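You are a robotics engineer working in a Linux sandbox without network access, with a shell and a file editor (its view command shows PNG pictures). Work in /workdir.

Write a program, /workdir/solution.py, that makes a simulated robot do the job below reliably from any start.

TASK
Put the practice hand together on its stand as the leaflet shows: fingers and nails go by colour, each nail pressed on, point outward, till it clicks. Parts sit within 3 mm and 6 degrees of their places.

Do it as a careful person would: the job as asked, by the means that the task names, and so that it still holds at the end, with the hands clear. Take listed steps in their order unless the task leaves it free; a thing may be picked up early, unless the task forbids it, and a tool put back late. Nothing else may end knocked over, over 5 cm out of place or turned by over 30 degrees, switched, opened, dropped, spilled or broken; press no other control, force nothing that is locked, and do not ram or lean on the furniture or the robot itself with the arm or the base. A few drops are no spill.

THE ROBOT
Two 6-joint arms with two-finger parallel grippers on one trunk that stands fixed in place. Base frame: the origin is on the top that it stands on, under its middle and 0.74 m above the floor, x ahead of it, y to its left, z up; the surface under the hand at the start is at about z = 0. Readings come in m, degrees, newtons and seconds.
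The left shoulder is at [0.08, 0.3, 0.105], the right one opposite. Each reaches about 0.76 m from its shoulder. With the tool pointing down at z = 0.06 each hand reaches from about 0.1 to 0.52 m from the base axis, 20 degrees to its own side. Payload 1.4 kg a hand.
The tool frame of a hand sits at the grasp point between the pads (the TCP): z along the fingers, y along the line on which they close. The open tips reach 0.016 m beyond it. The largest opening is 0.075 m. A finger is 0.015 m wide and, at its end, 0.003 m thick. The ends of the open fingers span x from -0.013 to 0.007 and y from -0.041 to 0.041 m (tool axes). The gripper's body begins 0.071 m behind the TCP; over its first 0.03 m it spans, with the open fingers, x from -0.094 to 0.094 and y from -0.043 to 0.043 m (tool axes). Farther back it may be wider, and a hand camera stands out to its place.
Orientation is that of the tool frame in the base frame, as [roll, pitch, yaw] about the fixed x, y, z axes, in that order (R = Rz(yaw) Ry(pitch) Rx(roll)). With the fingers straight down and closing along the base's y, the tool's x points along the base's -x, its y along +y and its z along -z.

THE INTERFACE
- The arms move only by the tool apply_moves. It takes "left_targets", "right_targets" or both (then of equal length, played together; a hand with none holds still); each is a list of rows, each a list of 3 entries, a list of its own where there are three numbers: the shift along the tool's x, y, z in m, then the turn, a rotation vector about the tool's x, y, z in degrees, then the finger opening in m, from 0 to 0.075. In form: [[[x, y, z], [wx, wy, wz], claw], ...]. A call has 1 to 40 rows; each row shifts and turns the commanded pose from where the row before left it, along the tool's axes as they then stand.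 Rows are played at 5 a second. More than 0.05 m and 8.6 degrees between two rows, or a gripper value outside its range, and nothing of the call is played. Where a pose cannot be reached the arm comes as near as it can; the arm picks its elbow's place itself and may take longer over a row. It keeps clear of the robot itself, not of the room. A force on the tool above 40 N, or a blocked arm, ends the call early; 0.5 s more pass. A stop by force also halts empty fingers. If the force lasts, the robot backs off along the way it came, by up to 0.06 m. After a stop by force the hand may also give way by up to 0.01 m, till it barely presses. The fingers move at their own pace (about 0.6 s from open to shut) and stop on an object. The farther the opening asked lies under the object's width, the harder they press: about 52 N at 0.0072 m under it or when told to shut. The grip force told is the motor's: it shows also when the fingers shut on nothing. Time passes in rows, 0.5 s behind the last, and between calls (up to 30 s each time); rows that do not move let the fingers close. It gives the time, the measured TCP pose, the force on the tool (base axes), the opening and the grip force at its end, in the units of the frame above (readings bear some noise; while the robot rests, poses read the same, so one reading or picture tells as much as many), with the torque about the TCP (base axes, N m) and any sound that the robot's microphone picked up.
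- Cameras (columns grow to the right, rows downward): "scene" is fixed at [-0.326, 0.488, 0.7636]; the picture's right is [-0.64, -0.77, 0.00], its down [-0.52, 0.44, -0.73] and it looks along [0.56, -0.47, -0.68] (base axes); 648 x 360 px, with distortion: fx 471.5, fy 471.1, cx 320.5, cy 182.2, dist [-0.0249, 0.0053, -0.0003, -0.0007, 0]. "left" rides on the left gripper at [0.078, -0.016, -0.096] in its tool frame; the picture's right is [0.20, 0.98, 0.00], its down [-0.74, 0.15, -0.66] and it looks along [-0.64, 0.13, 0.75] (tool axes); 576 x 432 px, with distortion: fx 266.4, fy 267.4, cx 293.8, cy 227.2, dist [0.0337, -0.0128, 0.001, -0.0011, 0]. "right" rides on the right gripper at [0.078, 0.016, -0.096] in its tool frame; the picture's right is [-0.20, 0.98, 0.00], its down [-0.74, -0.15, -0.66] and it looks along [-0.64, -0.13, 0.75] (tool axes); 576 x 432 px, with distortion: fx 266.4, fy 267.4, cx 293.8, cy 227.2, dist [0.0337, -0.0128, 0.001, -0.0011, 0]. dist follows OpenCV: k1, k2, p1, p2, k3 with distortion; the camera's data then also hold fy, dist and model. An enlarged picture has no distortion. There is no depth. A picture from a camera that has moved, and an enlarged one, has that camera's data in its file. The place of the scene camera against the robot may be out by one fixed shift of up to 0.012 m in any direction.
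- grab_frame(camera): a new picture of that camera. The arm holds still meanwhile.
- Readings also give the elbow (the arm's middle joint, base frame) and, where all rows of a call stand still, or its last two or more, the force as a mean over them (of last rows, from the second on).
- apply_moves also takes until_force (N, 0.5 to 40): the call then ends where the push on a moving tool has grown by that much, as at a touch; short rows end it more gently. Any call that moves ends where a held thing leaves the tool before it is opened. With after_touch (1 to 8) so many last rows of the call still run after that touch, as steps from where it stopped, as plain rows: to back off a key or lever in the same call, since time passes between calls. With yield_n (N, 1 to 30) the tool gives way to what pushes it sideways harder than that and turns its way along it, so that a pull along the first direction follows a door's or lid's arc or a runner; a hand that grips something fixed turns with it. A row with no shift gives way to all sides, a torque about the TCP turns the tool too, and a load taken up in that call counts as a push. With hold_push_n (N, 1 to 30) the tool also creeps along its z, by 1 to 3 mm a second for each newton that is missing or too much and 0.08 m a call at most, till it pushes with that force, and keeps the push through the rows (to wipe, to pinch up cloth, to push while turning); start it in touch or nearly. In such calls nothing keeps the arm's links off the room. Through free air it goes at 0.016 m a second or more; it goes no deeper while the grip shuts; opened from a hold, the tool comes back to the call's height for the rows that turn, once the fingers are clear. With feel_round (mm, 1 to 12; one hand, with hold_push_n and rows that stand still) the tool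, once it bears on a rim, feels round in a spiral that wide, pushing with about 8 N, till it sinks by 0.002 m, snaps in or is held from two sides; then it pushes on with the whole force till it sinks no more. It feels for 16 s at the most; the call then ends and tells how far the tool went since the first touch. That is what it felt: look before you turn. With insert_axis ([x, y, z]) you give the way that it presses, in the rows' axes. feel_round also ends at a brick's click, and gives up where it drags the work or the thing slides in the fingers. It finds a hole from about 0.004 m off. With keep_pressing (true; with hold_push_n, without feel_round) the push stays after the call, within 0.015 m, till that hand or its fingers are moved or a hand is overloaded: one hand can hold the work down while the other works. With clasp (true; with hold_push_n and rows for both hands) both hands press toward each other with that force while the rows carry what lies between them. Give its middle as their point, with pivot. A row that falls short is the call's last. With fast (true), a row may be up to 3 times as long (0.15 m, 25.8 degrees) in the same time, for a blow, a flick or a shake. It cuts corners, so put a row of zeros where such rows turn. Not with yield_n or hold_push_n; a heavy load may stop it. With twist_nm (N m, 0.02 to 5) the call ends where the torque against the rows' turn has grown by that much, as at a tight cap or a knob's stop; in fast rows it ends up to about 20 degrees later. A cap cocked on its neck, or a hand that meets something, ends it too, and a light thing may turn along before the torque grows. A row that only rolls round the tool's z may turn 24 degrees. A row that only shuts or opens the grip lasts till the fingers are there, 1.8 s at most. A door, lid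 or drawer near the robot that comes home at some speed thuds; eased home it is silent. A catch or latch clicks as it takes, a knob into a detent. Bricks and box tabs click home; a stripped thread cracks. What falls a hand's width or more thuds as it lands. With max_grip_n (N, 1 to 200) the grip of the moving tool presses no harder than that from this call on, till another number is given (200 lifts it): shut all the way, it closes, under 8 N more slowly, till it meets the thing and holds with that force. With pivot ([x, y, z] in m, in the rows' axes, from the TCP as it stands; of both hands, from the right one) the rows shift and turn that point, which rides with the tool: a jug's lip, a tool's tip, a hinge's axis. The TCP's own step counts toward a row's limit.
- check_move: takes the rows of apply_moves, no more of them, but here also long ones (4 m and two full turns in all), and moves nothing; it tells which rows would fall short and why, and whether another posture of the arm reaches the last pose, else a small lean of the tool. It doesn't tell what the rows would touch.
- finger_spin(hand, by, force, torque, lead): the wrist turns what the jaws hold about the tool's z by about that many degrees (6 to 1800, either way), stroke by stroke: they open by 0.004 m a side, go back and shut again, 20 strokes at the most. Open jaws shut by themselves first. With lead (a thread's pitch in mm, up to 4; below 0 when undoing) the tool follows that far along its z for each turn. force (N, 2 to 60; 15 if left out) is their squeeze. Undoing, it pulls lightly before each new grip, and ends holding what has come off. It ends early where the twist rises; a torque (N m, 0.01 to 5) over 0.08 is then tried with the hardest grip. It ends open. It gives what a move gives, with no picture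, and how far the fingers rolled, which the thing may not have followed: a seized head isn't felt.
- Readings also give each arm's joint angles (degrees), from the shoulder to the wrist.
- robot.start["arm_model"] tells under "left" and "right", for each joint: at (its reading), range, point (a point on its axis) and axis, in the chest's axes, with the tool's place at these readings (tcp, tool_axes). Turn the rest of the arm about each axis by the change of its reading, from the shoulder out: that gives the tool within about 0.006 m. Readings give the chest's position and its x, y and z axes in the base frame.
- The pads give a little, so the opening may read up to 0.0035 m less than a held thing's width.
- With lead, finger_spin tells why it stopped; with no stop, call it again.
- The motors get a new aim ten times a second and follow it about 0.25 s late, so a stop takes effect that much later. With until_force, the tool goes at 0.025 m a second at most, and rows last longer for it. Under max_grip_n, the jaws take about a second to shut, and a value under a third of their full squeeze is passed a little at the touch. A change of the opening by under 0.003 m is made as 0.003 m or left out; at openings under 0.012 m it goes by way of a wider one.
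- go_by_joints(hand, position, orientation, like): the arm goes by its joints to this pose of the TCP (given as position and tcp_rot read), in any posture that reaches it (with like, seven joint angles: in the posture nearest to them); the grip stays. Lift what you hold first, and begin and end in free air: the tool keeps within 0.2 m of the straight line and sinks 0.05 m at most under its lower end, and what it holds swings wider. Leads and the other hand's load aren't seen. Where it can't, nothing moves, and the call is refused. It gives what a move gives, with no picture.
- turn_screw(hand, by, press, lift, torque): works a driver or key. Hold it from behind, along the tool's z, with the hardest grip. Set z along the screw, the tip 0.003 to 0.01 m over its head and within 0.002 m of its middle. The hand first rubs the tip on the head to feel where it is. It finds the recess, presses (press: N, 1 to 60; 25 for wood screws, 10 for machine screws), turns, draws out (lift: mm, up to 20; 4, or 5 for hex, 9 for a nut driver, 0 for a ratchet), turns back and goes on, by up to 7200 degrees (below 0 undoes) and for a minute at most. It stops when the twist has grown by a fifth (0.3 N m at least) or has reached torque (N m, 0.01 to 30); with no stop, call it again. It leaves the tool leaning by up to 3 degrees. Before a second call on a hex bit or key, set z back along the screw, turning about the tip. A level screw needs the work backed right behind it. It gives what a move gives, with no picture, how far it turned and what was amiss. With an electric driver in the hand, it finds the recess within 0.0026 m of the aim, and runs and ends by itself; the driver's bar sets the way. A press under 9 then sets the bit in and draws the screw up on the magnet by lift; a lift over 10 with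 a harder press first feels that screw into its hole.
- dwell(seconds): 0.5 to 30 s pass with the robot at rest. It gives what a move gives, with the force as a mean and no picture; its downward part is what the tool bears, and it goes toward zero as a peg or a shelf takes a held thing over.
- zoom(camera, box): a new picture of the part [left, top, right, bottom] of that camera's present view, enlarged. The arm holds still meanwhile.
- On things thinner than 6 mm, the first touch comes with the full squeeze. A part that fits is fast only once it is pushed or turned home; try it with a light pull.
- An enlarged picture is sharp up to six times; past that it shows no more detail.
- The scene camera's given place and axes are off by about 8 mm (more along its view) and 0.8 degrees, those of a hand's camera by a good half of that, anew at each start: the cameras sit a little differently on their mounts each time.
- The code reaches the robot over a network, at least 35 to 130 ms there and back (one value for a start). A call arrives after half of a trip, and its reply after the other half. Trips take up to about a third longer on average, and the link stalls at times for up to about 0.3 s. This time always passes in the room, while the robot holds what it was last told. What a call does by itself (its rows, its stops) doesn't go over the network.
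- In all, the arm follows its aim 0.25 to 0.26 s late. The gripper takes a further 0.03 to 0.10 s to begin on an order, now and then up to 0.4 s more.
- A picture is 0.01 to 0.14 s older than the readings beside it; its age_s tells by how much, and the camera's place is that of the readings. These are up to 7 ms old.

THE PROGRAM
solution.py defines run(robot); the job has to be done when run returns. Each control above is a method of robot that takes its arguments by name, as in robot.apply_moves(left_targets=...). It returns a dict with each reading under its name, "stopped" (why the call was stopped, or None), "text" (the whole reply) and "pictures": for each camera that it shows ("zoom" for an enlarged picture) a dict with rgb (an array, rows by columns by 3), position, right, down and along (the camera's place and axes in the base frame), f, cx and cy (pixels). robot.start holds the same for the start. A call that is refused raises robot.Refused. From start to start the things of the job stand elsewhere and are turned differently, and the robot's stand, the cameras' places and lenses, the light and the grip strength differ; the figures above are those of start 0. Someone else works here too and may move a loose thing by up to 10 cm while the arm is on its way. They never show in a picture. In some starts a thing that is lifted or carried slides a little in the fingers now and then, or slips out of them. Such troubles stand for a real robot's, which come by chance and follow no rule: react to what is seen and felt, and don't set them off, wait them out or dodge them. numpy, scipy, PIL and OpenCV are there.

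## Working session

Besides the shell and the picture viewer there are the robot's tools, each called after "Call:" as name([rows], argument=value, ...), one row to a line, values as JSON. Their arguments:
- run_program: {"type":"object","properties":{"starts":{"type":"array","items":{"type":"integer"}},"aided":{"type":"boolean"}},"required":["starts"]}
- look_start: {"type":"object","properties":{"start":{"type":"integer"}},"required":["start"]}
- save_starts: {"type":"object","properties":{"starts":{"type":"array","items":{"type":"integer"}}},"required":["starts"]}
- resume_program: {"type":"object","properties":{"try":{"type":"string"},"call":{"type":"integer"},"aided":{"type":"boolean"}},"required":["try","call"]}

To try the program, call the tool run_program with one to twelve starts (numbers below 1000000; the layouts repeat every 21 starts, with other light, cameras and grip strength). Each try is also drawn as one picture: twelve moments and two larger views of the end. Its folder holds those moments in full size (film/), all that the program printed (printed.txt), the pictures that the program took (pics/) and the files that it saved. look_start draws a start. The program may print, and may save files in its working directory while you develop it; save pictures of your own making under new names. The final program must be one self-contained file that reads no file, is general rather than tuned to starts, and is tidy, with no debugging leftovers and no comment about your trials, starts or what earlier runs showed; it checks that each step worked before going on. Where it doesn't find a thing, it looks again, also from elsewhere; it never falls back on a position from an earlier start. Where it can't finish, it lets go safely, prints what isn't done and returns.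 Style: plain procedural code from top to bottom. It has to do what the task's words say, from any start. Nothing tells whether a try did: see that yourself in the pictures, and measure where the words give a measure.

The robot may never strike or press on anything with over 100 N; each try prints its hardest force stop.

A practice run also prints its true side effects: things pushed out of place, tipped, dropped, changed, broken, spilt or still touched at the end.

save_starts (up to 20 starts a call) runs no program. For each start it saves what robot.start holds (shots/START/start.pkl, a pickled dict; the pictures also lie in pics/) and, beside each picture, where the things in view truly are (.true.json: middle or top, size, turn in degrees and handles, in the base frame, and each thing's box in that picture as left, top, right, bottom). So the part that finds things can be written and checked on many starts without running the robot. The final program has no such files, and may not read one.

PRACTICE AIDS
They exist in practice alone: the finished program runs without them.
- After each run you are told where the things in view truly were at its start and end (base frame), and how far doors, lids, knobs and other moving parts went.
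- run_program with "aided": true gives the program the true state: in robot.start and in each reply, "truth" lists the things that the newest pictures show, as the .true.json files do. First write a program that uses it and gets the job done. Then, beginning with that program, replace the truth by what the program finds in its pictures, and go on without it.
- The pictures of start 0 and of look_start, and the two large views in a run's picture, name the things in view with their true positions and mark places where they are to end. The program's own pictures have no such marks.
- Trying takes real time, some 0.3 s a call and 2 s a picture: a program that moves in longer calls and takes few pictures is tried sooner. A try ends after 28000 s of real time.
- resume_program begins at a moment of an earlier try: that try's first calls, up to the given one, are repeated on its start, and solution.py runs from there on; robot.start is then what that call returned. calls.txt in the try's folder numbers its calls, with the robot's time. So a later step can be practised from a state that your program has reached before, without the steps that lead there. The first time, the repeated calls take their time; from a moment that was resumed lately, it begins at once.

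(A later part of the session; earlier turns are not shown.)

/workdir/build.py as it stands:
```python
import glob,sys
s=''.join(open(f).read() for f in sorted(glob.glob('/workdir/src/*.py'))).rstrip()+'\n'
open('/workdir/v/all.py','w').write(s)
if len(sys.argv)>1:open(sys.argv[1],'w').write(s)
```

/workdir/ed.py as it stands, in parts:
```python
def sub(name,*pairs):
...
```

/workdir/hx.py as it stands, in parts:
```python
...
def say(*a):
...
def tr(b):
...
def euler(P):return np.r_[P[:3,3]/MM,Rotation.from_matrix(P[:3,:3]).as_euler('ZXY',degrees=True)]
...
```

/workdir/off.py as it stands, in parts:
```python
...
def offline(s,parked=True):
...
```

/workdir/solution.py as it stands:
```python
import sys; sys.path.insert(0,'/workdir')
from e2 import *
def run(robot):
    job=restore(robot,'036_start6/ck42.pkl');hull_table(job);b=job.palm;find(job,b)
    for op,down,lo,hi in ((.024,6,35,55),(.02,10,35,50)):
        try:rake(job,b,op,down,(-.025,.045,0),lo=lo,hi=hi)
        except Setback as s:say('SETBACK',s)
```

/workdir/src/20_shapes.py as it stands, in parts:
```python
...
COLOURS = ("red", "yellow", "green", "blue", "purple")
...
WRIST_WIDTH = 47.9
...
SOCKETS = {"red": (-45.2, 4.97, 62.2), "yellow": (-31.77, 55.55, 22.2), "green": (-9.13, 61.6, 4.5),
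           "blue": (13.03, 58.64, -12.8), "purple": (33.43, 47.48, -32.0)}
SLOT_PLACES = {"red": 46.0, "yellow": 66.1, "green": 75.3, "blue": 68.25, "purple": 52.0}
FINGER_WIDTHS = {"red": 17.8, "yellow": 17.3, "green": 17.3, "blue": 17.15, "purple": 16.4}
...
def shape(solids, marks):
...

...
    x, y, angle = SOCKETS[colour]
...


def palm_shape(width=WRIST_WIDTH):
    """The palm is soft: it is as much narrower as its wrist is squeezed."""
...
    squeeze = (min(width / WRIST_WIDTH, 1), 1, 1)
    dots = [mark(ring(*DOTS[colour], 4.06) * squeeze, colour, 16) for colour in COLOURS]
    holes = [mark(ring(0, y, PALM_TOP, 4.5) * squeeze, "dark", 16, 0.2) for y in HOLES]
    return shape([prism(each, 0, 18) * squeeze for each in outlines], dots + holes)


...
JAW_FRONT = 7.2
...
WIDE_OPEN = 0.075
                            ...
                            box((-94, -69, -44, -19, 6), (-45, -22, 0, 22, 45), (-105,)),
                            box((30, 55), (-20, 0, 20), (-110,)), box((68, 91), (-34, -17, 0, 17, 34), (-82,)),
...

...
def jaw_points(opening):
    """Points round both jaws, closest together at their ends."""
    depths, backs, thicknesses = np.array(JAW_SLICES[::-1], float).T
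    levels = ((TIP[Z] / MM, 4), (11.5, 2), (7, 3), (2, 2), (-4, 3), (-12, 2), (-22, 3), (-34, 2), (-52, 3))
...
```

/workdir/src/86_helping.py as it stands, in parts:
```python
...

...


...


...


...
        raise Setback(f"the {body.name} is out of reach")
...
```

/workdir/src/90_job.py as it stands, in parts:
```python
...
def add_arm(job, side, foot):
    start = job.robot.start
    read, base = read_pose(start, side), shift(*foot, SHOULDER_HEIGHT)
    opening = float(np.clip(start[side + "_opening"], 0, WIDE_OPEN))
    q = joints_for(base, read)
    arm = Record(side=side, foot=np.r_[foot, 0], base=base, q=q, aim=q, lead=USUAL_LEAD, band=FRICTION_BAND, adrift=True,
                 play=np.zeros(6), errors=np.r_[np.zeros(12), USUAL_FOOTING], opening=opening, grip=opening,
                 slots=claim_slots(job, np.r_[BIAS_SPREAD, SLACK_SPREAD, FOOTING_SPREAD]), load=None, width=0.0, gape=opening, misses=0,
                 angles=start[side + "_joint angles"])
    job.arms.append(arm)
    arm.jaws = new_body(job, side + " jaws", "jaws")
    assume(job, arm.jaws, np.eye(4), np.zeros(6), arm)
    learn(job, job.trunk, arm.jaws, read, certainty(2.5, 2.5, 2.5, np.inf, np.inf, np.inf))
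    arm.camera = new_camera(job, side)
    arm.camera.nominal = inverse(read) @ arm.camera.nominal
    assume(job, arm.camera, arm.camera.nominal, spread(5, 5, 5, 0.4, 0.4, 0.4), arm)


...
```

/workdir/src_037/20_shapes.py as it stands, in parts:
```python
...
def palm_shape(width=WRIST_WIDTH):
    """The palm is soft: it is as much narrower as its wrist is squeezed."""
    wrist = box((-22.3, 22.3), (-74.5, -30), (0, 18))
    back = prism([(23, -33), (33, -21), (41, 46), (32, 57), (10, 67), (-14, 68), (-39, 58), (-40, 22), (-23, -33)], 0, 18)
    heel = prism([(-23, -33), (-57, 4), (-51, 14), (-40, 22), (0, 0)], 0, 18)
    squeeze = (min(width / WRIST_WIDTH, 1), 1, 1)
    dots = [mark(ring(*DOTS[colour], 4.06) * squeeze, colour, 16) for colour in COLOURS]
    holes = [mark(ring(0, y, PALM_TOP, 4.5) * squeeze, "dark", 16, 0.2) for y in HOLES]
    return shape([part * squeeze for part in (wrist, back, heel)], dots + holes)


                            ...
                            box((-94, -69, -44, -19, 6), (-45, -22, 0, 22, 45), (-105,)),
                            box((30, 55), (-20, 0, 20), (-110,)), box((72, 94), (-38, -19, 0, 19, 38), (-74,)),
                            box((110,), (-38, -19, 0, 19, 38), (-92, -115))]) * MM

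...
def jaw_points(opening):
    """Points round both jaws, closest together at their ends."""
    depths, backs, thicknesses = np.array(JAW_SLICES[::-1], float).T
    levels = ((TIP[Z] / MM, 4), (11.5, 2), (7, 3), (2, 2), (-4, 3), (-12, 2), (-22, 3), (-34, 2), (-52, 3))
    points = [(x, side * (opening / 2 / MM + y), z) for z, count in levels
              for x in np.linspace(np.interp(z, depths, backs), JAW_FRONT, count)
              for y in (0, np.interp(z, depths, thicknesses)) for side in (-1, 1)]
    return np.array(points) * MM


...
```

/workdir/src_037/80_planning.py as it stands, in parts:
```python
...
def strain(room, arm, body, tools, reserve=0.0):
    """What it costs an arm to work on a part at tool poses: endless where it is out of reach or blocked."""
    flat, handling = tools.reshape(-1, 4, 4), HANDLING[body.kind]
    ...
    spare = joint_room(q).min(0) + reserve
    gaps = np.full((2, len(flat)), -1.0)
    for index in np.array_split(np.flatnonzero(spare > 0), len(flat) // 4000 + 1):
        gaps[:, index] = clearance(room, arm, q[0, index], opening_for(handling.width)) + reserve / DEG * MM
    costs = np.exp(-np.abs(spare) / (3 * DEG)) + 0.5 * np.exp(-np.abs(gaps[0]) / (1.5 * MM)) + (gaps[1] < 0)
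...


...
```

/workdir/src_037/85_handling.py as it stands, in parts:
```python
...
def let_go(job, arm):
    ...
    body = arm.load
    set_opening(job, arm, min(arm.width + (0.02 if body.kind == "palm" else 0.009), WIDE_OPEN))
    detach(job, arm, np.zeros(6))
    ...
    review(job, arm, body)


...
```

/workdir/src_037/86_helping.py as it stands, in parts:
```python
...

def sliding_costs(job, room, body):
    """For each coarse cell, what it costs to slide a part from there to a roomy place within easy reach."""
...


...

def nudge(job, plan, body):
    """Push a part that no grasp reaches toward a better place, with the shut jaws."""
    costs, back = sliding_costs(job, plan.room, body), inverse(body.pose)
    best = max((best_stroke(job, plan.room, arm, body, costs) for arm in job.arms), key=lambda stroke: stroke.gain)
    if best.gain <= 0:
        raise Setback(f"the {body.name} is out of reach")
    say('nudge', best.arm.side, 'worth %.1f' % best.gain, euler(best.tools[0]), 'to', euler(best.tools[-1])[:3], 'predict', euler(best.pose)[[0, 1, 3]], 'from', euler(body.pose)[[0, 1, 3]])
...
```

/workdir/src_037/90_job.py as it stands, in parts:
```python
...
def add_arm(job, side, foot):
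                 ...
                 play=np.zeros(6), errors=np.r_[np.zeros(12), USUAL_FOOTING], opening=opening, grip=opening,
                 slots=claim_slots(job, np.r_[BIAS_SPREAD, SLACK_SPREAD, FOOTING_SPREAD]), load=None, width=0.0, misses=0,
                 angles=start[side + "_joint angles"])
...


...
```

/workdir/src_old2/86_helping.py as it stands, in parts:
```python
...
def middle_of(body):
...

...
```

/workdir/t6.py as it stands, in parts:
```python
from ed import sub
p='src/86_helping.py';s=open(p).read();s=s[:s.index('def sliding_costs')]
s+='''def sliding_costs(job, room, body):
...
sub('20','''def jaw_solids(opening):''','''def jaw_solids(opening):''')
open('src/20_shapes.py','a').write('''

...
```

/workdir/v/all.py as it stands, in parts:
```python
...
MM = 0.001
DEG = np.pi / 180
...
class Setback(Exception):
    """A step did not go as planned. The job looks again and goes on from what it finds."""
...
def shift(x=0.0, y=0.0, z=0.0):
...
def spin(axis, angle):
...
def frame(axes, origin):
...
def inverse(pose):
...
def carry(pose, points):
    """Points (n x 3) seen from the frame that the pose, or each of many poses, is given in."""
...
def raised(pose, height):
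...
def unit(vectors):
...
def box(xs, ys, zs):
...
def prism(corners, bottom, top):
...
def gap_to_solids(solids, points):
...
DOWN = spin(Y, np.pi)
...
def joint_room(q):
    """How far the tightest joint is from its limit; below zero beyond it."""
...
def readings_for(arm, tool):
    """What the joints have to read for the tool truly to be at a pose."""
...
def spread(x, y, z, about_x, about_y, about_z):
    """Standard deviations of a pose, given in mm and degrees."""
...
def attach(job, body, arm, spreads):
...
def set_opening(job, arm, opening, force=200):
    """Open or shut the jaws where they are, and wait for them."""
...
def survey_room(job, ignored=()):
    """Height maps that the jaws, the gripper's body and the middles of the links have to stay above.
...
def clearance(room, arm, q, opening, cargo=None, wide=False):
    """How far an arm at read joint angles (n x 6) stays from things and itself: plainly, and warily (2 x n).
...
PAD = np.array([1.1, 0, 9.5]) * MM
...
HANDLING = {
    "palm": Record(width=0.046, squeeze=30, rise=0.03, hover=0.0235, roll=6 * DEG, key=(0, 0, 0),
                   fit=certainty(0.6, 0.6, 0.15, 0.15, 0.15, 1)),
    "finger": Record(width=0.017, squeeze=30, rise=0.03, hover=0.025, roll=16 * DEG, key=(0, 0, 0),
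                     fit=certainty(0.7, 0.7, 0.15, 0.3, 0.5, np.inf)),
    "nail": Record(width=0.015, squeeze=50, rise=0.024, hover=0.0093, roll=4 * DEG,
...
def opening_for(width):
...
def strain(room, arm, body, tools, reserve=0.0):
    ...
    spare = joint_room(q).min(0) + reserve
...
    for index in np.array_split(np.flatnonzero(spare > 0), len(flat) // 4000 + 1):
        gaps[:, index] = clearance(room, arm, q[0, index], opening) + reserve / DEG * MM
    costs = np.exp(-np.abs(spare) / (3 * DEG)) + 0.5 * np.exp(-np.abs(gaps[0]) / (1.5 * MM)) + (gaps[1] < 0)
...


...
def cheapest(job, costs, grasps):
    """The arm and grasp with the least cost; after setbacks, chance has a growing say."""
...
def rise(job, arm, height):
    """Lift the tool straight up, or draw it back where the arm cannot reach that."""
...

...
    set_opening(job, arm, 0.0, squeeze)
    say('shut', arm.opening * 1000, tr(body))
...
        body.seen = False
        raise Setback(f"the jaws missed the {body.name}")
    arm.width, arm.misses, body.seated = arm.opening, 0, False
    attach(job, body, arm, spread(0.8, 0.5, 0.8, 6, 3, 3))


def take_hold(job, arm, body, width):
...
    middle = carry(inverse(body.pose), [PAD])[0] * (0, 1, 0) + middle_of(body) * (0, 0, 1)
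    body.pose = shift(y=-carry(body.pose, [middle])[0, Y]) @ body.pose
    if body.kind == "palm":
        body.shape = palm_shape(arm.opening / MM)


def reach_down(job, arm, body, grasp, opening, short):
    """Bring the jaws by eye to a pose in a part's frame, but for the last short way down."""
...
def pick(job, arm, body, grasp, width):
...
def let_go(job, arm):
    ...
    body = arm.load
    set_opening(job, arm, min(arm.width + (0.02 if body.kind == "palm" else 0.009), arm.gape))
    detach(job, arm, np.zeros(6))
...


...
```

View /workdir/v/a.png

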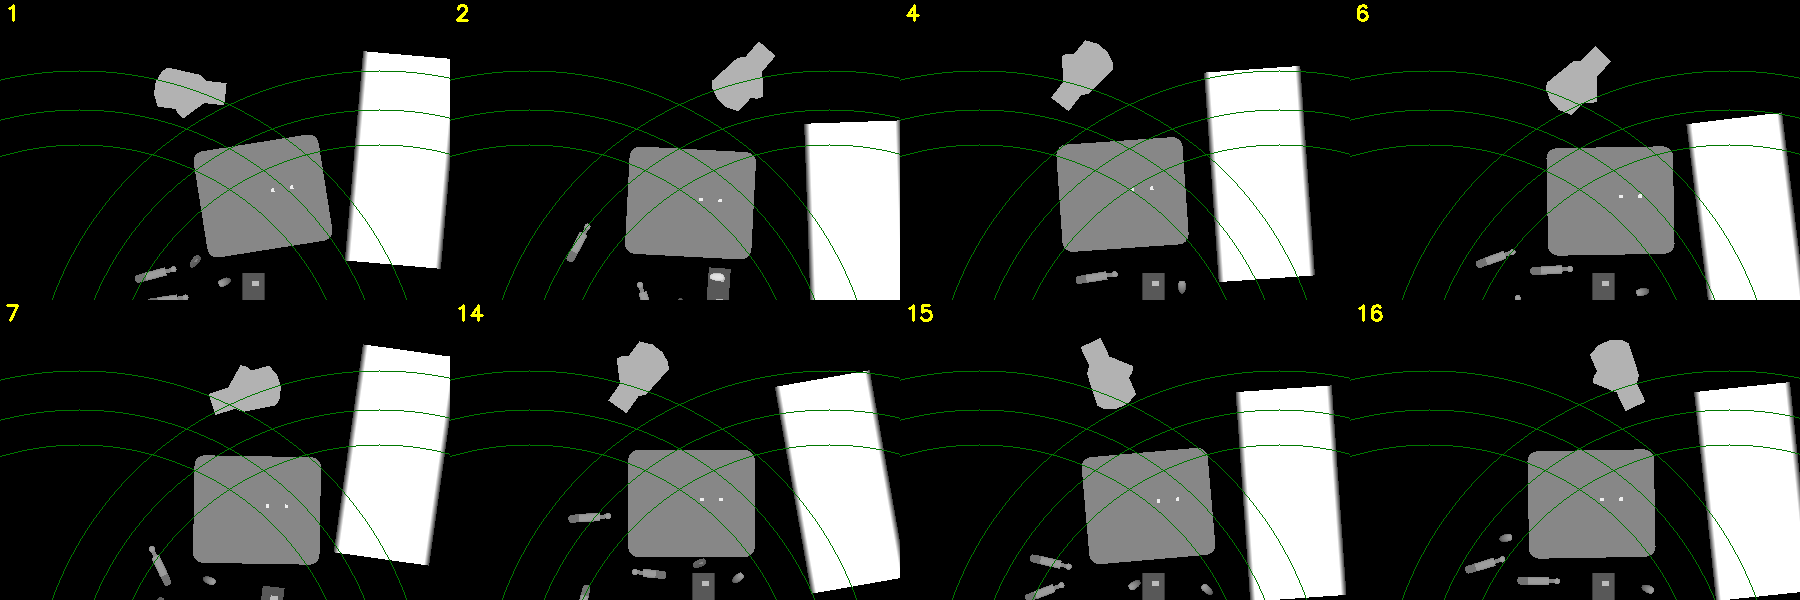

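```bash
cd /workdir && cp -r src src_037 && cat ed.py && cat > e.py <<'E'
from ed import sub
import re
s=open('src/86_helping.py').read()
s=s[:s.index('def sliding_costs')]+'''def pinch_tools(trials):
    """Tool poses for rows of the pads' place and the jaws' turn, lean and tilt."""
    turned = spin(Z, trials[:, 3]) @ spin(X, trials[:, 4]) @ DOWN @ spin(Y, trials[:, 5])
    return shift(*trials[:, :3].T) @ turned @ shift(*-PAD)


def pinch_merits(room, arm, body, trials):
    """How well pinches hold a part, with the opening as the last entry of each; below zero where one cannot be made."""
    tools, openings = pinch_tools(trials), trials[:, 6]
    q = readings_for(arm, np.array([tools, raised(tools, HANDLING[body.kind].rise)]))
    merits = joint_room(q).min(0) / DEG - 100
    usable = merits > -100
    local, openings = inverse(body.pose) @ tools[usable], openings[usable]
    across = gap_to_solids(body.shape.solids, carry(local, PAD + np.linspace(-0.5, 0.5, 13)[:, None] * (0, 1, 0) * openings[:, None, None]))
    slopes = np.diff(across) / (openings[:, None] / 12)
    squareness = np.minimum(slopes.max(-1), -slopes.min(-1))
    margins = np.array([joint_room(q[:, usable]).min(0) / DEG, clearance(room, arm, q[0, usable], openings)[0] / MM,
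                        gap_to_solids(body.shape.solids, carry(local, jaw_points(openings))).min(-1) / MM - 0.5,
                        -across.min(-1) / MM + 0.5, 10 * (squareness - 0.55)])
    merits[usable] = -np.log(np.exp(-np.maximum(margins, -80)).sum(0))
    return merits


def best_pinch(job, room, arm, body):
    """Search for the best pinch by keeping the better ones of many and varying them."""
    count, reach = 20000, np.array([6 * MM, 6 * MM, 3 * MM, 15 * DEG, 10 * DEG, 10 * DEG, 6 * MM])
    trials = np.c_[job.random.choice(carry(body.pose, body.shape.points), count),
                   job.random.uniform((-np.pi, -1, -1, 0.012), (np.pi, 1, 1, 0.06), (count, 4))]
    for share in np.geomspace(1, 0.12, 14):
        merits = pinch_merits(room, arm, body, trials)
        order = np.argsort(-merits)
        kinds = np.round(trials[order] / (5 * share * reach + 1e-9))[:, [0, 1, 3]]
        kept = trials[order[np.sort(np.unique(kinds, axis=0, return_index=True)[1])[:int(20 + 200 * share)]]]
        trials = np.vstack([kept, job.random.choice(kept, 4000) + job.random.normal(0, 0.6 * share, (4000, 7)) * reach])
        trials[:, 6] = np.clip(trials[:, 6], 0.012, WIDE_OPEN)
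    return Record(arm=arm, merit=merits.max(), tool=pinch_tools(kept[:1])[0], opening=kept[0, 6])


def pinch(job, plan, body):
    """Pick up a part that no usual grasp reaches by any piece of it, just to put it down elsewhere."""
    best = max((best_pinch(job, plan.room, arm, body) for arm in job.arms), key=lambda each: each.merit)
    say('pinch', best.arm.side, 'merit %.1f opening %.0f' % (best.merit, best.opening * 1000), euler(inverse(body.pose) @ best.tool), carry(inverse(body.pose) @ best.tool, [PAD]) * 1000)
    if best.merit < -1:
        raise Setback(f"the {body.name} is out of reach")
    reach_down(job, best.arm, body, inverse(body.pose) @ best.tool, best.opening, 0)
    shut_on(job, best.arm, body, 2 * MM, best.opening, 50)
    best.arm.misses = 50
    rise(job, best.arm, HANDLING[body.kind].rise)
    say('lifted', tr(body), best.arm.opening * 1000)
'''
open('src/86_helping.py','w').write(s)
sub('85','''def take_hold(job, arm, body, width):
    """Shut the jaws on a part that lies between them and is about so wide there."""
    set_opening(job, arm, 0.0, HANDLING[body.kind].squeeze)
    say('shut', arm.opening * 1000, tr(body))
    if not 0.7 * width - 2 * MM < arm.opening < width + 4 * MM:
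        body.seen = False
        raise Setback(f"the jaws missed the {body.name}")
    arm.width, arm.misses, body.seated = arm.opening, 0, False
    attach(job, body, arm, spread(0.8, 0.5, 0.8, 6, 3, 3))
''','''def shut_on(job, arm, body, least, most, squeeze):
    """Shut the jaws on a part, and see that they stop within a range of openings."""
    arm.gape = arm.grip
    set_opening(job, arm, 0.0, squeeze)
    say('shut', arm.opening * 1000, tr(body))
    if not least < arm.opening < most:
        body.seen = False
        raise Setback(f"the jaws missed the {body.name}")
    arm.width, arm.misses, body.seated = arm.opening, 0, False
    attach(job, body, arm, spread(0.8, 0.5, 0.8, 6, 3, 3))


def take_hold(job, arm, body, width):
    """Take a part across its middle, where it is about so wide."""
    shut_on(job, arm, body, 0.7 * width - 2 * MM, width + 4 * MM, HANDLING[body.kind].squeeze)
''','''min(arm.width + (0.02 if body.kind == "palm" else 0.009), WIDE_OPEN)''','''min(arm.width + (0.02 if body.kind == "palm" else 0.009), arm.gape)''')
sub('80','''    gaps = np.full((2, len(flat)), -1.0)
''','''    gaps, opening = np.full((2, len(flat)), -1.0), arm.gape if arm.load is body else opening_for(handling.width)
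''','q[0, index], opening_for(handling.width))','q[0, index], opening)')
sub('90','width=0.0, misses=0,','width=0.0, gape=opening, misses=0,')
sub('95','''            nudge(job, plan, body)
            return
        arm, grasp = cheapest(job, costs, plan.grasps)
        say('pick', arm.side, euler(grasp), 'cost %.1f' % costs.min())
        pick(job, arm, body, grasp, HANDLING[body.kind].width)
''','''            pinch(job, plan, body)
        else:
            arm, grasp = cheapest(job, costs, plan.grasps)
            say('pick', arm.side, euler(grasp), 'cost %.1f' % costs.min())
            pick(job, arm, body, grasp, HANDLING[body.kind].width)
''')
s=open('src/20_shapes.py').read()
s=s[:s.index('\n\nBLADE')]
open('src/20_shapes.py','w').write(s)
sub('20','''    points = [(x, side * (opening / 2 / MM + y), z) for z, count in levels
              for x in np.linspace(np.interp(z, depths, backs), JAW_FRONT, count)
              for y in (0, np.interp(z, depths, thicknesses)) for side in (-1, 1)]
    return np.array(points) * MM''','''    jaw = np.array([(x, y, z) for z, count in levels for x in np.linspace(np.interp(z, depths, backs), JAW_FRONT, count)
                    for y in (0, np.interp(z, depths, thicknesses))]) * MM + np.multiply.outer(opening, [(0, 0.5, 0)])
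    return np.concatenate([jaw, jaw * (1, -1, 1)], -2)
''','''box((72, 94), (-38, -19, 0, 19, 38), (-74,)),
                            box((110,), (-38, -19, 0, 19, 38), (-92, -115))]) * MM''','''box((68, 91), (-34, -17, 0, 17, 34), (-82,)),
                            box((108,), (-34, -17, 0, 17, 34), (-101, -115))]) * MM''',
'''def palm_shape(width=WRIST_WIDTH):''','''def slot_wall(colour, side):
    """The inner and the outer end of one wall of a socket's slot."""
    x, y, angle = SOCKETS[colour]
    return carry(shift(x, y) @ spin(Z, angle * DEG), [(5 * side, -5, 0), (5 * side, 7.5, 0)])[:, :2].tolist()


def palm_shape(width=WRIST_WIDTH):''','''    wrist = box((-22.3, 22.3), (-74.5, -30), (0, 18))
    back = prism([(23, -33), (33, -21), (41, 46), (32, 57), (10, 67), (-14, 68), (-39, 58), (-40, 22), (-23, -33)], 0, 18)
    heel = prism([(-23, -33), (-57, 4), (-51, 14), (-40, 22), (0, 0)], 0, 18)
''','''    outlines = [[(x, y) for x in (-22.3, 22.3) for y in (-74.5, -30)],
                [(23, -33), (33, -21), (39.5, 38), (-41, 46), (-40, 21), (-23, -33)] + [slot_wall(each, 1)[0] for each in COLOURS[1:]],
                slot_wall("red", -1) + [(-57, 2), (-30, -26)], slot_wall("red", 1) + [(-40, 21), (-33, 10)],
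                slot_wall("red", -1)[:1] + [(-46, -10), (-23, -33), (0, 0)],
                slot_wall("yellow", -1) + [(-42, 57), (-41, 46)], slot_wall("purple", 1) + [(41, 49), (39.5, 38)]]
    outlines += [slot_wall(left, 1) + slot_wall(right, -1) for left, right in zip(COLOURS[1:], COLOURS[2:])]
''','[part * squeeze for part in (wrist, back, heel)]','[prism(each, 0, 18) * squeeze for each in outlines]')
E
python3 e.py && python3 build.py && cat > t9.py <<'E'
from off import *
for s in (1,2,4,6,7,14,15,16):
    job=offline(s);b=job.palm;room=survey_room(job,[b]);print('layout',s,euler(b.pose)[[0,1,3]])
    for arm in job.arms:
      for rep in range(2):
        t=time.time();p=best_pinch(job,room,arm,b);L=inverse(b.pose)@p.tool
        print('   ',arm.side,'merit %.1f op %.0f'%(p.merit,p.opening/MM),carry(L,[PAD])[0]*1000,'tilt %.0f lean %.0f'%(np.arcsin(L[2,0])/DEG,np.arcsin(L[2,1])/DEG),'dir %.0f'%(np.arctan(L[1,1]/L[0,1])/DEG),'%.1fs'%(time.time()-t))
E
time python3 t9.py
```

```text
def sub(name,*pairs):
    import glob
    p=name if '/' in name or name.endswith('.py') else glob.glob('/workdir/src/%s*.py'%name)[0]
    s=open(p).read()
    for a,b in zip(pairs[::2],pairs[1::2]):
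        assert a in s,(p,a);s=s.replace(a,b)
    open(p,'w').write(s)
layout 1 [719.5  83.1  -6. ]
    left merit 1.9 op 61 [-38.6  51.7  13.4] tilt -45 lean 5 dir 58 3.6s
    left merit 2.1 op 40 [-32.9  52.1  18.3] tilt 5 lean -32 dir 13 3.5s
    right merit 0.7 op 56 [-10.9 -59.6  26.4] tilt 15 lean 45 dir 1 2.7s
    right merit 0.9 op 29 [-20.6 -72.6  16.5] tilt 5 lean 45 dir 7 2.7s
layout 2 [ 746.5 -125.7   49. ]
    left merit -0.6 op 31 [ 8.8 66.6 16.4] tilt 5 lean 56 dir 77 2.2s
    left merit -0.4 op 26 [-28.1  65.5  15.5] tilt 3 lean -55 dir -65 2.2s
    right merit 1.7 op 39 [-34.2  56.6  19. ] tilt -28 lean 31 dir 22 3.6s
    right merit 1.4 op 35 [-34.2  53.2  18.2] tilt -26 lean 34 dir 20 3.6s
layout 4 [ 749.9   94.5 -128. ]
    left merit 1.0 op 41 [ 19.9 -72.1  15.2] tilt -40 lean -12 dir 45 3.3s
    left merit 1.0 op 42 [ -5.1 -67.3  20.9] tilt 1 lean 45 dir 89 3.4s
    right merit -2.2 op 50 [ 15.2 -32.6  22.9] tilt 4 lean 70 dir -53 1.9s
    right merit -0.9 op 23 [ 33.6 -22.9  14.2] tilt 7 lean 59 dir -50 2.0s
layout 6 [738.9   5.2  46. ]
    left merit 1.0 op 29 [-18.4  65.4  15.9] tilt 0 lean -45 dir -75 3.3s
    left merit 0.9 op 29 [-2.2 66.7 15.9] tilt -0 lean 45 dir -90 3.2s
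    right merit 1.2 op 33 [-38.   56.5  17.9] tilt -24 lean 39 dir 13 3.1s
    right merit 1.0 op 29 [-39.9  56.1  16. ] tilt 1 lean -45 dir -3 3.4s
layout 7 [ 714.  -35. -162.]
    left merit 0.9 op 35 [ 29.2 -19.4  18.1] tilt 9 lean -45 dir -29 3.2s
    left merit 1.0 op 30 [ 30.8 -20.3  16.1] tilt 1 lean -45 dir -34 3.2s
    right merit 1.3 op 33 [35.9 42.5 17.8] tilt -2 lean 37 dir -12 3.7s
    right merit 1.6 op 39 [33.3 44.6 19.5] tilt -29 lean -32 dir -28 3.8s
layout 14 [ 747.2   82.4 -125. ]
    left merit 1.0 op 29 [ 15.7 -72.2  15.7] tilt -0 lean 45 dir 90 3.4s
    left merit 1.1 op 38 [ 19.4 -71.8  15.4] tilt -41 lean -12 dir 46 3.4s
    right merit -0.5 op 43 [ 17.7 -73.6  23.4] tilt -15 lean 56 dir -2 2.3s
    right merit -0.5 op 26 [ 33.  -22.   15.8] tilt 11 lean 55 dir -56 2.4s
layout 15 [747.3  47.3 115. ]
    left merit 1.0 op 37 [33.5 44.1 19.5] tilt -30 lean -33 dir -3 3.5s
    left merit 0.9 op 29 [26.4 58.2 16.2] tilt 5 lean -45 dir 63 3.5s
    right merit 0.9 op 28 [-20.7  64.8  15.8] tilt 3 lean -45 dir -71 3.0s
    right merit 0.9 op 29 [-25.8  63.5  16.2] tilt 5 lean -45 dir -71 3.2s
layout 16 [754.7 -79.3 -65. ]
    left merit -0.2 op 32 [-20.8 -73.   17.1] tilt 10 lean -50 dir 65 2.9s
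    left merit 0.1 op 40 [-19.5 -69.   21.7] tilt 17 lean -49 dir 69 2.9s
    right merit 1.0 op 42 [ -2.2 -67.3  20.8] tilt 0 lean -45 dir -88 4.0s
    right merit 1.0 op 43 [  4.7 -67.2  20.9] tilt 1 lean -45 dir -89 3.9s
real	1m41.747s
user	1m38.872s
sys	0m2.956s
```

```bash
cd /workdir && cat > e.py <<'E'
from ed import sub
s=open('src/86_helping.py').read()
a=s.index('    across = gap_to_solids');b=s.index('    merits[usable] =')
s=s[:a]+'''    lines = carry(local, PAD + np.multiply.outer(openings, np.linspace(-0.5, 0.5, 17)[:, None] * (0, 1, 0)))
    depths = -gap_to_solids(body.shape.solids, lines)
    rims = depths > np.minimum(depths.max(-1, keepdims=True), 0) - 1e-9
    ends = np.clip([rims.argmax(-1) - 1, 17 - rims[:, ::-1].argmax(-1)], 0, 16)
    probes = lines[np.arange(len(lines)), ends][..., None, :] + 0.1 * MM * np.vstack([np.zeros(3), np.eye(3)])
    gaps = gap_to_solids(body.shape.solids, probes)
    first, second = unit(gaps[..., 1:] - gaps[..., :1])
    margins = np.array([joint_room(q[:, usable]).min(0) / DEG, clearance(room, arm, q[0, usable], openings)[0] / MM,
                        gap_to_solids(body.shape.solids, carry(local, jaw_points(openings))).min(-1) / MM - 0.5,
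                        depths.max(-1) / MM + 0.5, -6 * dot(first, second)[:, 0] - 3.3,
                        5 * dot(second - first, local[:, :3, Y])[:, 0] - 6])
'''+s[b:]
open('src/86_helping.py','w').write(s)
E
python3 e.py; time python3 t9.py
```

```text
layout 1 [719.5  83.1  -6. ]
    left merit 1.5 op 46 [-44.2   7.   20.4] tilt -35 lean 25 dir 56 4.0s
    left merit 1.4 op 44 [-31.8  53.9  19.4] tilt -28 lean 29 dir 17 4.3s
    right merit 0.0 op 37 [-53.2   4.   18.3] tilt 12 lean -50 dir 59 3.9s
    right merit 0.0 op 25 [-55.5   1.7  15. ] tilt -20 lean 48 dir 59 3.7s
layout 2 [ 746.5 -125.7   49. ]
    left merit -0.6 op 31 [ 2.6 60.4 15.1] tilt 5 lean -58 dir -52 3.0s
    left merit -0.5 op 41 [-21.2  56.7  19.6] tilt 2 lean 61 dir 68 2.8s
    right merit 1.6 op 59 [-38.   11.   20.5] tilt -43 lean 20 dir 41 4.4s
    right merit 1.5 op 45 [-31.3  52.7  18.9] tilt -31 lean 26 dir 19 4.5s
layout 4 [ 749.9   94.5 -128. ]
    left merit 2.4 op 66 [  0.  -66.   14.3] tilt -47 lean 5 dir 5 4.4s
    left merit -0.3 op 30 [ 14.  -67.4  15. ] tilt -0 lean 60 dir -37 4.5s
    right merit -2.2 op 50 [ 15.1 -34.   23.1] tilt 4 lean 69 dir -53 2.6s
    right merit -2.8 op 39 [  8.9 -65.3  19.4] tilt -15 lean -63 dir -43 2.8s
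layout 6 [738.9   5.2  46. ]
    left merit 0.9 op 37 [-35.8  52.9  18.2] tilt -32 lean 35 dir -9 4.1s
    left merit -0.3 op 25 [-36.9  44.6  12.6] tilt 0 lean 55 dir -72 4.2s
    right merit 0.8 op 31 [-38.   55.4  17.3] tilt -22 lean 40 dir 10 3.8s
    right merit 1.0 op 32 [-37.6  53.2  16.7] tilt 2 lean -42 dir 7 4.1s
layout 7 [ 714.  -35. -162.]
    left merit -0.3 op 23 [ 17.  -68.3  11.8] tilt -0 lean -62 dir -52 4.3s
    left merit -0.3 op 35 [ 13.6 -64.6  16.7] tilt 0 lean -56 dir -51 4.2s
    right merit 1.1 op 42 [32.  44.3 20.1] tilt 24 lean 33 dir -26 4.4s
    right merit 0.2 op 17 [44.9 47.4 13.6] tilt 1 lean 34 dir -23 4.6s
layout 14 [ 747.2   82.4 -125. ]
    left merit -0.6 op 35 [ 14.3 -63.1  16.7] tilt -3 lean -54 dir -60 4.4s
    left merit -0.3 op 24 [ 16.4 -66.9  12.3] tilt -0 lean -57 dir -56 4.4s
    right merit -0.5 op 35 [ 13.  -65.8  17.3] tilt 2 lean 60 dir -43 3.1s
    right merit -1.1 op 30 [ 24.2 -20.1  14.4] tilt 0 lean 68 dir -44 3.1s
layout 15 [747.3  47.3 115. ]
    left merit 0.8 op 41 [35.  45.2 19.5] tilt -29 lean -34 dir -8 4.1s
    left merit 0.3 op 31 [40.  46.6 16.8] tilt -18 lean -42 dir -1 4.2s
    right merit -0.4 op 25 [-39.2  48.9  12.8] tilt -1 lean 63 dir -86 4.0s
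    right merit -0.3 op 38 [23.8 49.5 18.3] tilt -0 lean -56 dir -84 4.1s
layout 16 [754.7 -79.3 -65. ]
    left merit -0.9 op 31 [-15.7 -65.   14.7] tilt 6 lean -56 dir 59 3.4s
    left merit -0.6 op 34 [-14.1 -65.2  16.3] tilt 3 lean -57 dir 50 3.4s
    right merit -0.6 op 37 [-50.3   1.9  17.4] tilt -0 lean 53 dir 63 4.2s
    right merit -0.4 op 27 [-50.7  -0.8  14.7] tilt -21 lean -49 dir 55 4.1s
real	2m6.912s
user	2m1.811s
sys	0m3.989s
```

```bash
cd /workdir && cat > e.py <<'E'
from ed import sub
s=open('src/86_helping.py').read()
a=s.index('def pinch_tools');b=s.index('def pinch(')
s=s[:a]+'''def pinch_sites(body):
    """Frames in a part, with y across two of its sides that face away from each other."""
    if body.kind == "palm":
        sites = [shift(x * MM, y * MM, 12 * MM) @ spin(Z, (angle + 90) * DEG) for x, y, angle in PALM_PINCHES]
    else:
        turns = [spin(Z, np.pi / 2), spin(X, np.pi / 2)] + [np.eye(4)] * (body.kind == "nail")
        sites = [shift(*middle_of(body) * (0, along, 1)) @ turn for along in (0.6, 1, 1.4) for turn in turns]
    return np.array([site @ spin(Z, turn) for site in sites for turn in (0, np.pi)])


def pinch_merits(room, arm, body, tools, openings, slants):
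    """The least of the margins by which pinches can be made, in mm or degrees; tools are in the part's frame."""
    q = readings_for(arm, np.array([body.pose, raised(body.pose, HANDLING[body.kind].rise)])[:, None, None] @ tools)
    merits = joint_room(q).min(0) / DEG - 100
    usable = merits > -100
    tools, openings = tools[usable], openings[usable]
    margins = np.array([merits[usable] + 100, clearance(room, arm, q[0, usable], openings)[0] / MM,
                        gap_to_solids(body.shape.solids, carry(tools, jaw_points(openings))).min(-1) / MM - 0.5,
                        0.5 - gap_to_solids(body.shape.solids, carry(tools, [PAD])[:, 0]) / MM,
                        4.5 - slants[usable] / (10 * DEG), 6 - openings / 0.025])
    merits[usable] = -np.log(np.exp(-np.maximum(margins, -80)).sum(0))
    return merits


def best_pinch(job, room, arm, body):
    """Search every site for its best pinch, by keeping the better ones of many and varying them."""
    sites = pinch_sites(body)[:, None]
    low, high = np.array([(-10 * MM, -6 * MM, -0.8, -0.8, -np.pi, 0.012), (10 * MM, 6 * MM, 0.8, 0.8, np.pi, WIDE_OPEN)])
    trials = job.random.uniform(low, high, (len(sites), 1500, 6))
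    for share in np.geomspace(0.15, 0.01, 12):
        along, up, turns, leans, tilts, openings = np.moveaxis(trials, -1, 0)
        tools = sites @ shift(along, 0, up) @ spin(Z, turns) @ spin(X, leans) @ spin(Y, tilts + np.pi) @ shift(*-PAD)
        merits = pinch_merits(room, arm, body, tools, openings, np.hypot(turns, leans))
        kept = np.take_along_axis(trials, np.argsort(-merits)[:, :12, None], 1)
        steps = job.random.normal(0, share, (len(sites), 240, 6)) * np.minimum(high - low, 1.2)
        trials = np.hstack([kept, np.clip(np.repeat(kept, 20, 1) + steps, low, high)])
    best = np.unravel_index(merits.argmax(), merits.shape)
    return Record(arm=arm, merit=merits[best], grasp=tools[best], opening=openings[best])


'''+s[b:]
s=s.replace('inverse(body.pose) @ best.tool','best.grasp')
open('src/86_helping.py','w').write(s)
sub('20','SLOT_PLACES =','''PALM_PINCHES = ((0, -62, 0), (-21.4, 62.5, 13), (2.3, 64, -4), (24.7, 56.5, -22), (-39.3, 53, 12), (39.2, 45.5, -18),
                (-49.5, 0.5, 52), (-44, 13, 62))
SLOT_PLACES =''')
sub('t9.py','L=inverse(b.pose)@p.tool','L=p.grasp')
E
python3 e.py; time python3 t9.py
```

```text
layout 1 [719.5  83.1  -6. ]
    left merit 0.8 op 55 [-40.1  56.7  16.3] tilt -41 lean 16 dir 37 2.5s
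    left merit 0.8 op 63 [-40.1  56.7  16.3] tilt -43 lean 13 dir 37 2.4s
    right merit -0.8 op 35 [-52.2   2.6  17.6] tilt 18 lean -45 dir 69 0.8s
    right merit -0.8 op 35 [-53.2   3.4  17.9] tilt 21 lean -43 dir 72 0.9s
layout 2 [ 746.5 -125.7   49. ]
    left merit -7.9 op 58 [ 3. 74. 17.] tilt 22 lean -46 dir -40 0.9s
    left merit -3.6 op 44 [ 2.8 71.8 17.8] tilt 21 lean -46 dir -41 0.8s
    right merit 1.2 op 63 [-40.   56.1  16.2] tilt -40 lean 13 dir 30 2.2s
    right merit 0.5 op 44 [-40.3  57.5  17. ] tilt -33 lean 24 dir 29 2.1s
layout 4 [ 749.9   94.5 -128. ]
    left merit 2.8 op 57 [ -0.  -70.4  14.3] tilt -47 lean 2 dir 2 1.4s
    left merit 2.9 op 61 [ -0.  -69.6  13.1] tilt -47 lean 2 dir 3 1.3s
    right merit -157.3 op 13 [  0.  -62.8   9.6] tilt 75 lean -1 dir 17 0.2s
    right merit -157.3 op 61 [  0.  -57.3  15.4] tilt 61 lean -28 dir 2 0.2s
layout 6 [738.9   5.2  46. ]
    left merit 1.0 op 70 [-22.   65.2  16.6] tilt -48 lean 6 dir 9 2.0s
    left merit 0.3 op 55 [-40.1  56.7  17.3] tilt -42 lean 22 dir 3 2.0s
    right merit 0.2 op 35 [-40.1  56.7  16.7] tilt 13 lean -36 dir 11 1.6s
    right merit 0.2 op 34 [-39.5  54.1  16.7] tilt 14 lean -36 dir 10 1.6s
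layout 7 [ 714.  -35. -162.]
    left merit -0.7 op 62 [ -0.  -72.   17.7] tilt -41 lean 23 dir 18 1.1s
    left merit -1.5 op 41 [ -0.  -72.   17.2] tilt -1 lean -42 dir -36 1.1s
    right merit 0.5 op 36 [38.1 42.2 16.2] tilt 2 lean 36 dir -19 1.9s
    right merit 0.5 op 35 [36.5 37.3 16.3] tilt 3 lean 36 dir -19 1.8s
layout 14 [ 747.2   82.4 -125. ]
    left merit 3.0 op 57 [ -0.  -69.1  12.6] tilt -47 lean 1 dir 1 1.4s
    left merit 3.0 op 61 [ -0.  -69.4  12.2] tilt -47 lean 1 dir 2 1.3s
    right merit -37.1 op 45 [  0.  -68.2  17.1] tilt -37 lean 46 dir 36 0.3s
    right merit -34.6 op 62 [ -0.  -71.7  18. ] tilt -37 lean 46 dir 34 0.3s
layout 15 [747.3  47.3 115. ]
    left merit 0.1 op 39 [39.3 45.9 17.2] tilt -30 lean -33 dir -10 1.7s
    left merit 0.1 op 37 [39.  45.  17.1] tilt -28 lean -35 dir -11 1.6s
    right merit -0.9 op 33 [26.  59.8 17. ] tilt 17 lean -40 dir -52 1.5s
    right merit -0.9 op 33 [26.1 60.  17.3] tilt 16 lean -41 dir -52 1.5s
layout 16 [754.7 -79.3 -65. ]
    left merit -28.5 op 25 [-49.9   0.8  17.8] tilt -35 lean 46 dir -85 0.5s
    left merit -28.4 op 21 [-49.3   0.3  17.5] tilt -35 lean 46 dir 90 0.5s
    right merit 1.9 op 64 [ -0.  -68.7  15.7] tilt -47 lean -6 dir 11 1.2s
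    right merit 2.3 op 62 [ -0.  -69.   14.7] tilt -46 lean -7 dir 11 1.2s
real	0m43.403s
user	0m42.848s
sys	0m0.478s
```

```bash
cd /workdir && cat > e.py <<'E'
from ed import sub
sub('20','''((0, -62, 0), (-21.4, 62.5, 13), (2.3, 64, -4), (24.7, 56.5, -22), (-39.3, 53, 12), (39.2, 45.5, -18),
                (-49.5, 0.5, 52), (-44, 13, 62))''','''((0, -62, 0, 45), (-21.4, 62.5, 13, 14), (2.3, 64, -4, 14), (24.7, 56.5, -22, 14),
                (-39.3, 53, 12, 5), (39.2, 45.5, -18, 5), (-49.5, 0.5, 52, 6), (-44, 13, 62, 6))''')
sub('86','''    """Frames in a part, with y across two of its sides that face away from each other."""
''','''    """Frames in a part, with y across two of its sides that face away from each other, and its width at each."""
''','''for x, y, angle in PALM_PINCHES]
''','''for x, y, angle, _ in PALM_PINCHES]
        widths = np.array(PALM_PINCHES)[:, 3] * MM
''','''    return np.array([site @ spin(Z, turn) for site in sites for turn in (0, np.pi)])''','''        widths = np.ptp(carry(inverse(np.array(sites)), body.shape.corners)[..., Y], axis=1)
    return np.array([site @ spin(Z, turn) for site in sites for turn in (0, np.pi)]), np.repeat(widths, 2)''',
'tools, openings, slants):','tools, widths, openings, slants):',
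'''    tools, openings = tools[usable], openings[usable]
''','''    tools, openings = tools[usable], np.linspace(openings, widths / np.cos(slants) + 7 * MM, 3)[:, usable]
''','q[0, usable], openings)[0]','q[0, usable], openings[0])[0]','jaw_points(openings))).min(-1) / MM - 0.5','jaw_points(openings))).min((0, 2)) / MM',
', 6 - openings / 0.025])','])',
'''    sites = pinch_sites(body)[:, None]
    low, high = np.array([(-10 * MM, -6 * MM, -0.8, -0.8, -np.pi, 0.012), (10 * MM, 6 * MM, 0.8, 0.8, np.pi, WIDE_OPEN)])''',
'''    sites, widths = (each[:, None] for each in pinch_sites(body))
    low, high = np.array([(-10 * MM, -6 * MM, -0.8, -0.8, -np.pi, 7 * MM), (10 * MM, 6 * MM, 0.8, 0.8, np.pi, 16 * MM)])''',
'''tilts, openings = np.moveaxis(trials, -1, 0)
''','''tilts, spare = np.moveaxis(trials, -1, 0)
        slants = np.hypot(turns, leans)
        openings = np.minimum(widths / np.cos(slants) + spare, WIDE_OPEN)
''','tools, openings, np.hypot(turns, leans))','tools, widths, openings, slants)')
E
python3 e.py; sed -i 's/for rep in range(2)/for rep in range(1)/' t9.py; time python3 t9.py | grep -v "merit -[0-9][0-9]"
```

```text
layout 1 [719.5  83.1  -6. ]
    left merit 0.5 op 12 [-40.2  57.3  15.1] tilt 33 lean -20 dir 20 6.6s
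    right merit -2.1 op 23 [-54.2   4.1  11.4] tilt 11 lean -46 dir 71 1.9s
layout 2 [ 746.5 -125.7   49. ]
    left merit -4.1 op 41 [ 2.9 72.5 16.5] tilt 20 lean -46 dir -41 2.0s
    right merit 0.6 op 13 [-40.2  57.5  16.7] tilt -38 lean 16 dir 21 5.8s
layout 4 [ 749.9   94.5 -128. ]
    left merit 2.7 op 55 [ -0.  -70.4  14.5] tilt -48 lean 1 dir 1 3.3s
layout 6 [738.9   5.2  46. ]
    left merit 0.5 op 22 [-22.1  65.4  16.8] tilt -44 lean 16 dir -2 5.1s
    right merit -0.5 op 13 [-40.2  57.1  11.2] tilt 11 lean -37 dir 10 4.0s
layout 7 [ 714.  -35. -162.]
    left merit -0.8 op 58 [ -0.  -71.8  17.6] tilt -41 lean 25 dir 11 2.3s
    right merit -0.5 op 14 [40.5 49.4 18. ] tilt -2 lean 37 dir -11 4.7s
layout 14 [ 747.2   82.4 -125. ]
    left merit 3.0 op 52 [ -0.  -68.4  13.5] tilt -47 lean 1 dir 1 3.4s
layout 15 [747.3  47.3 115. ]
    left merit -0.2 op 29 [ 2.5 67.2 16.9] tilt 18 lean 35 dir 12 4.9s
    right merit -0.9 op 36 [-22.2  66.   17.5] tilt -32 lean -37 dir 45 4.1s
layout 16 [754.7 -79.3 -65. ]
    right merit 1.4 op 54 [ -0.  -65.4  15.3] tilt -45 lean -11 dir 12 3.0s
real	0m54.409s
user	0m51.197s
sys	0m3.088s
```

```bash
cd /workdir && cat sol_palm.py sol_chain.py; cat lg.sh; cp sol_palm.py solution.py; python3 build.py; timeout 250 python3 mock.py 4 | tail -15
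```

```text
import sys; sys.path.insert(0,'/workdir')
from ex import *
def run(robot):
    job=begin(robot);checkpoint(job)
    do(job,job.parts[:1])
import sys; sys.path.insert(0,'/workdir')
from ex import *
def run(robot):
    job=begin(robot);checkpoint(job)
    do(job,job.parts)
#!/bin/bash
# short view of a log
grep -av "] TRAILS\|] fit\|] snap\|dragging\|CHECKPOINT\|] guesses\|] shut\|leaflet \[" runs/$1/log.txt | cut -c1-${3:-150} | sed 's/seated False clicked False //' | sed -n "${2:-1,200}p"
4 calls 110 robot s 126 cpu 11 +----------
```

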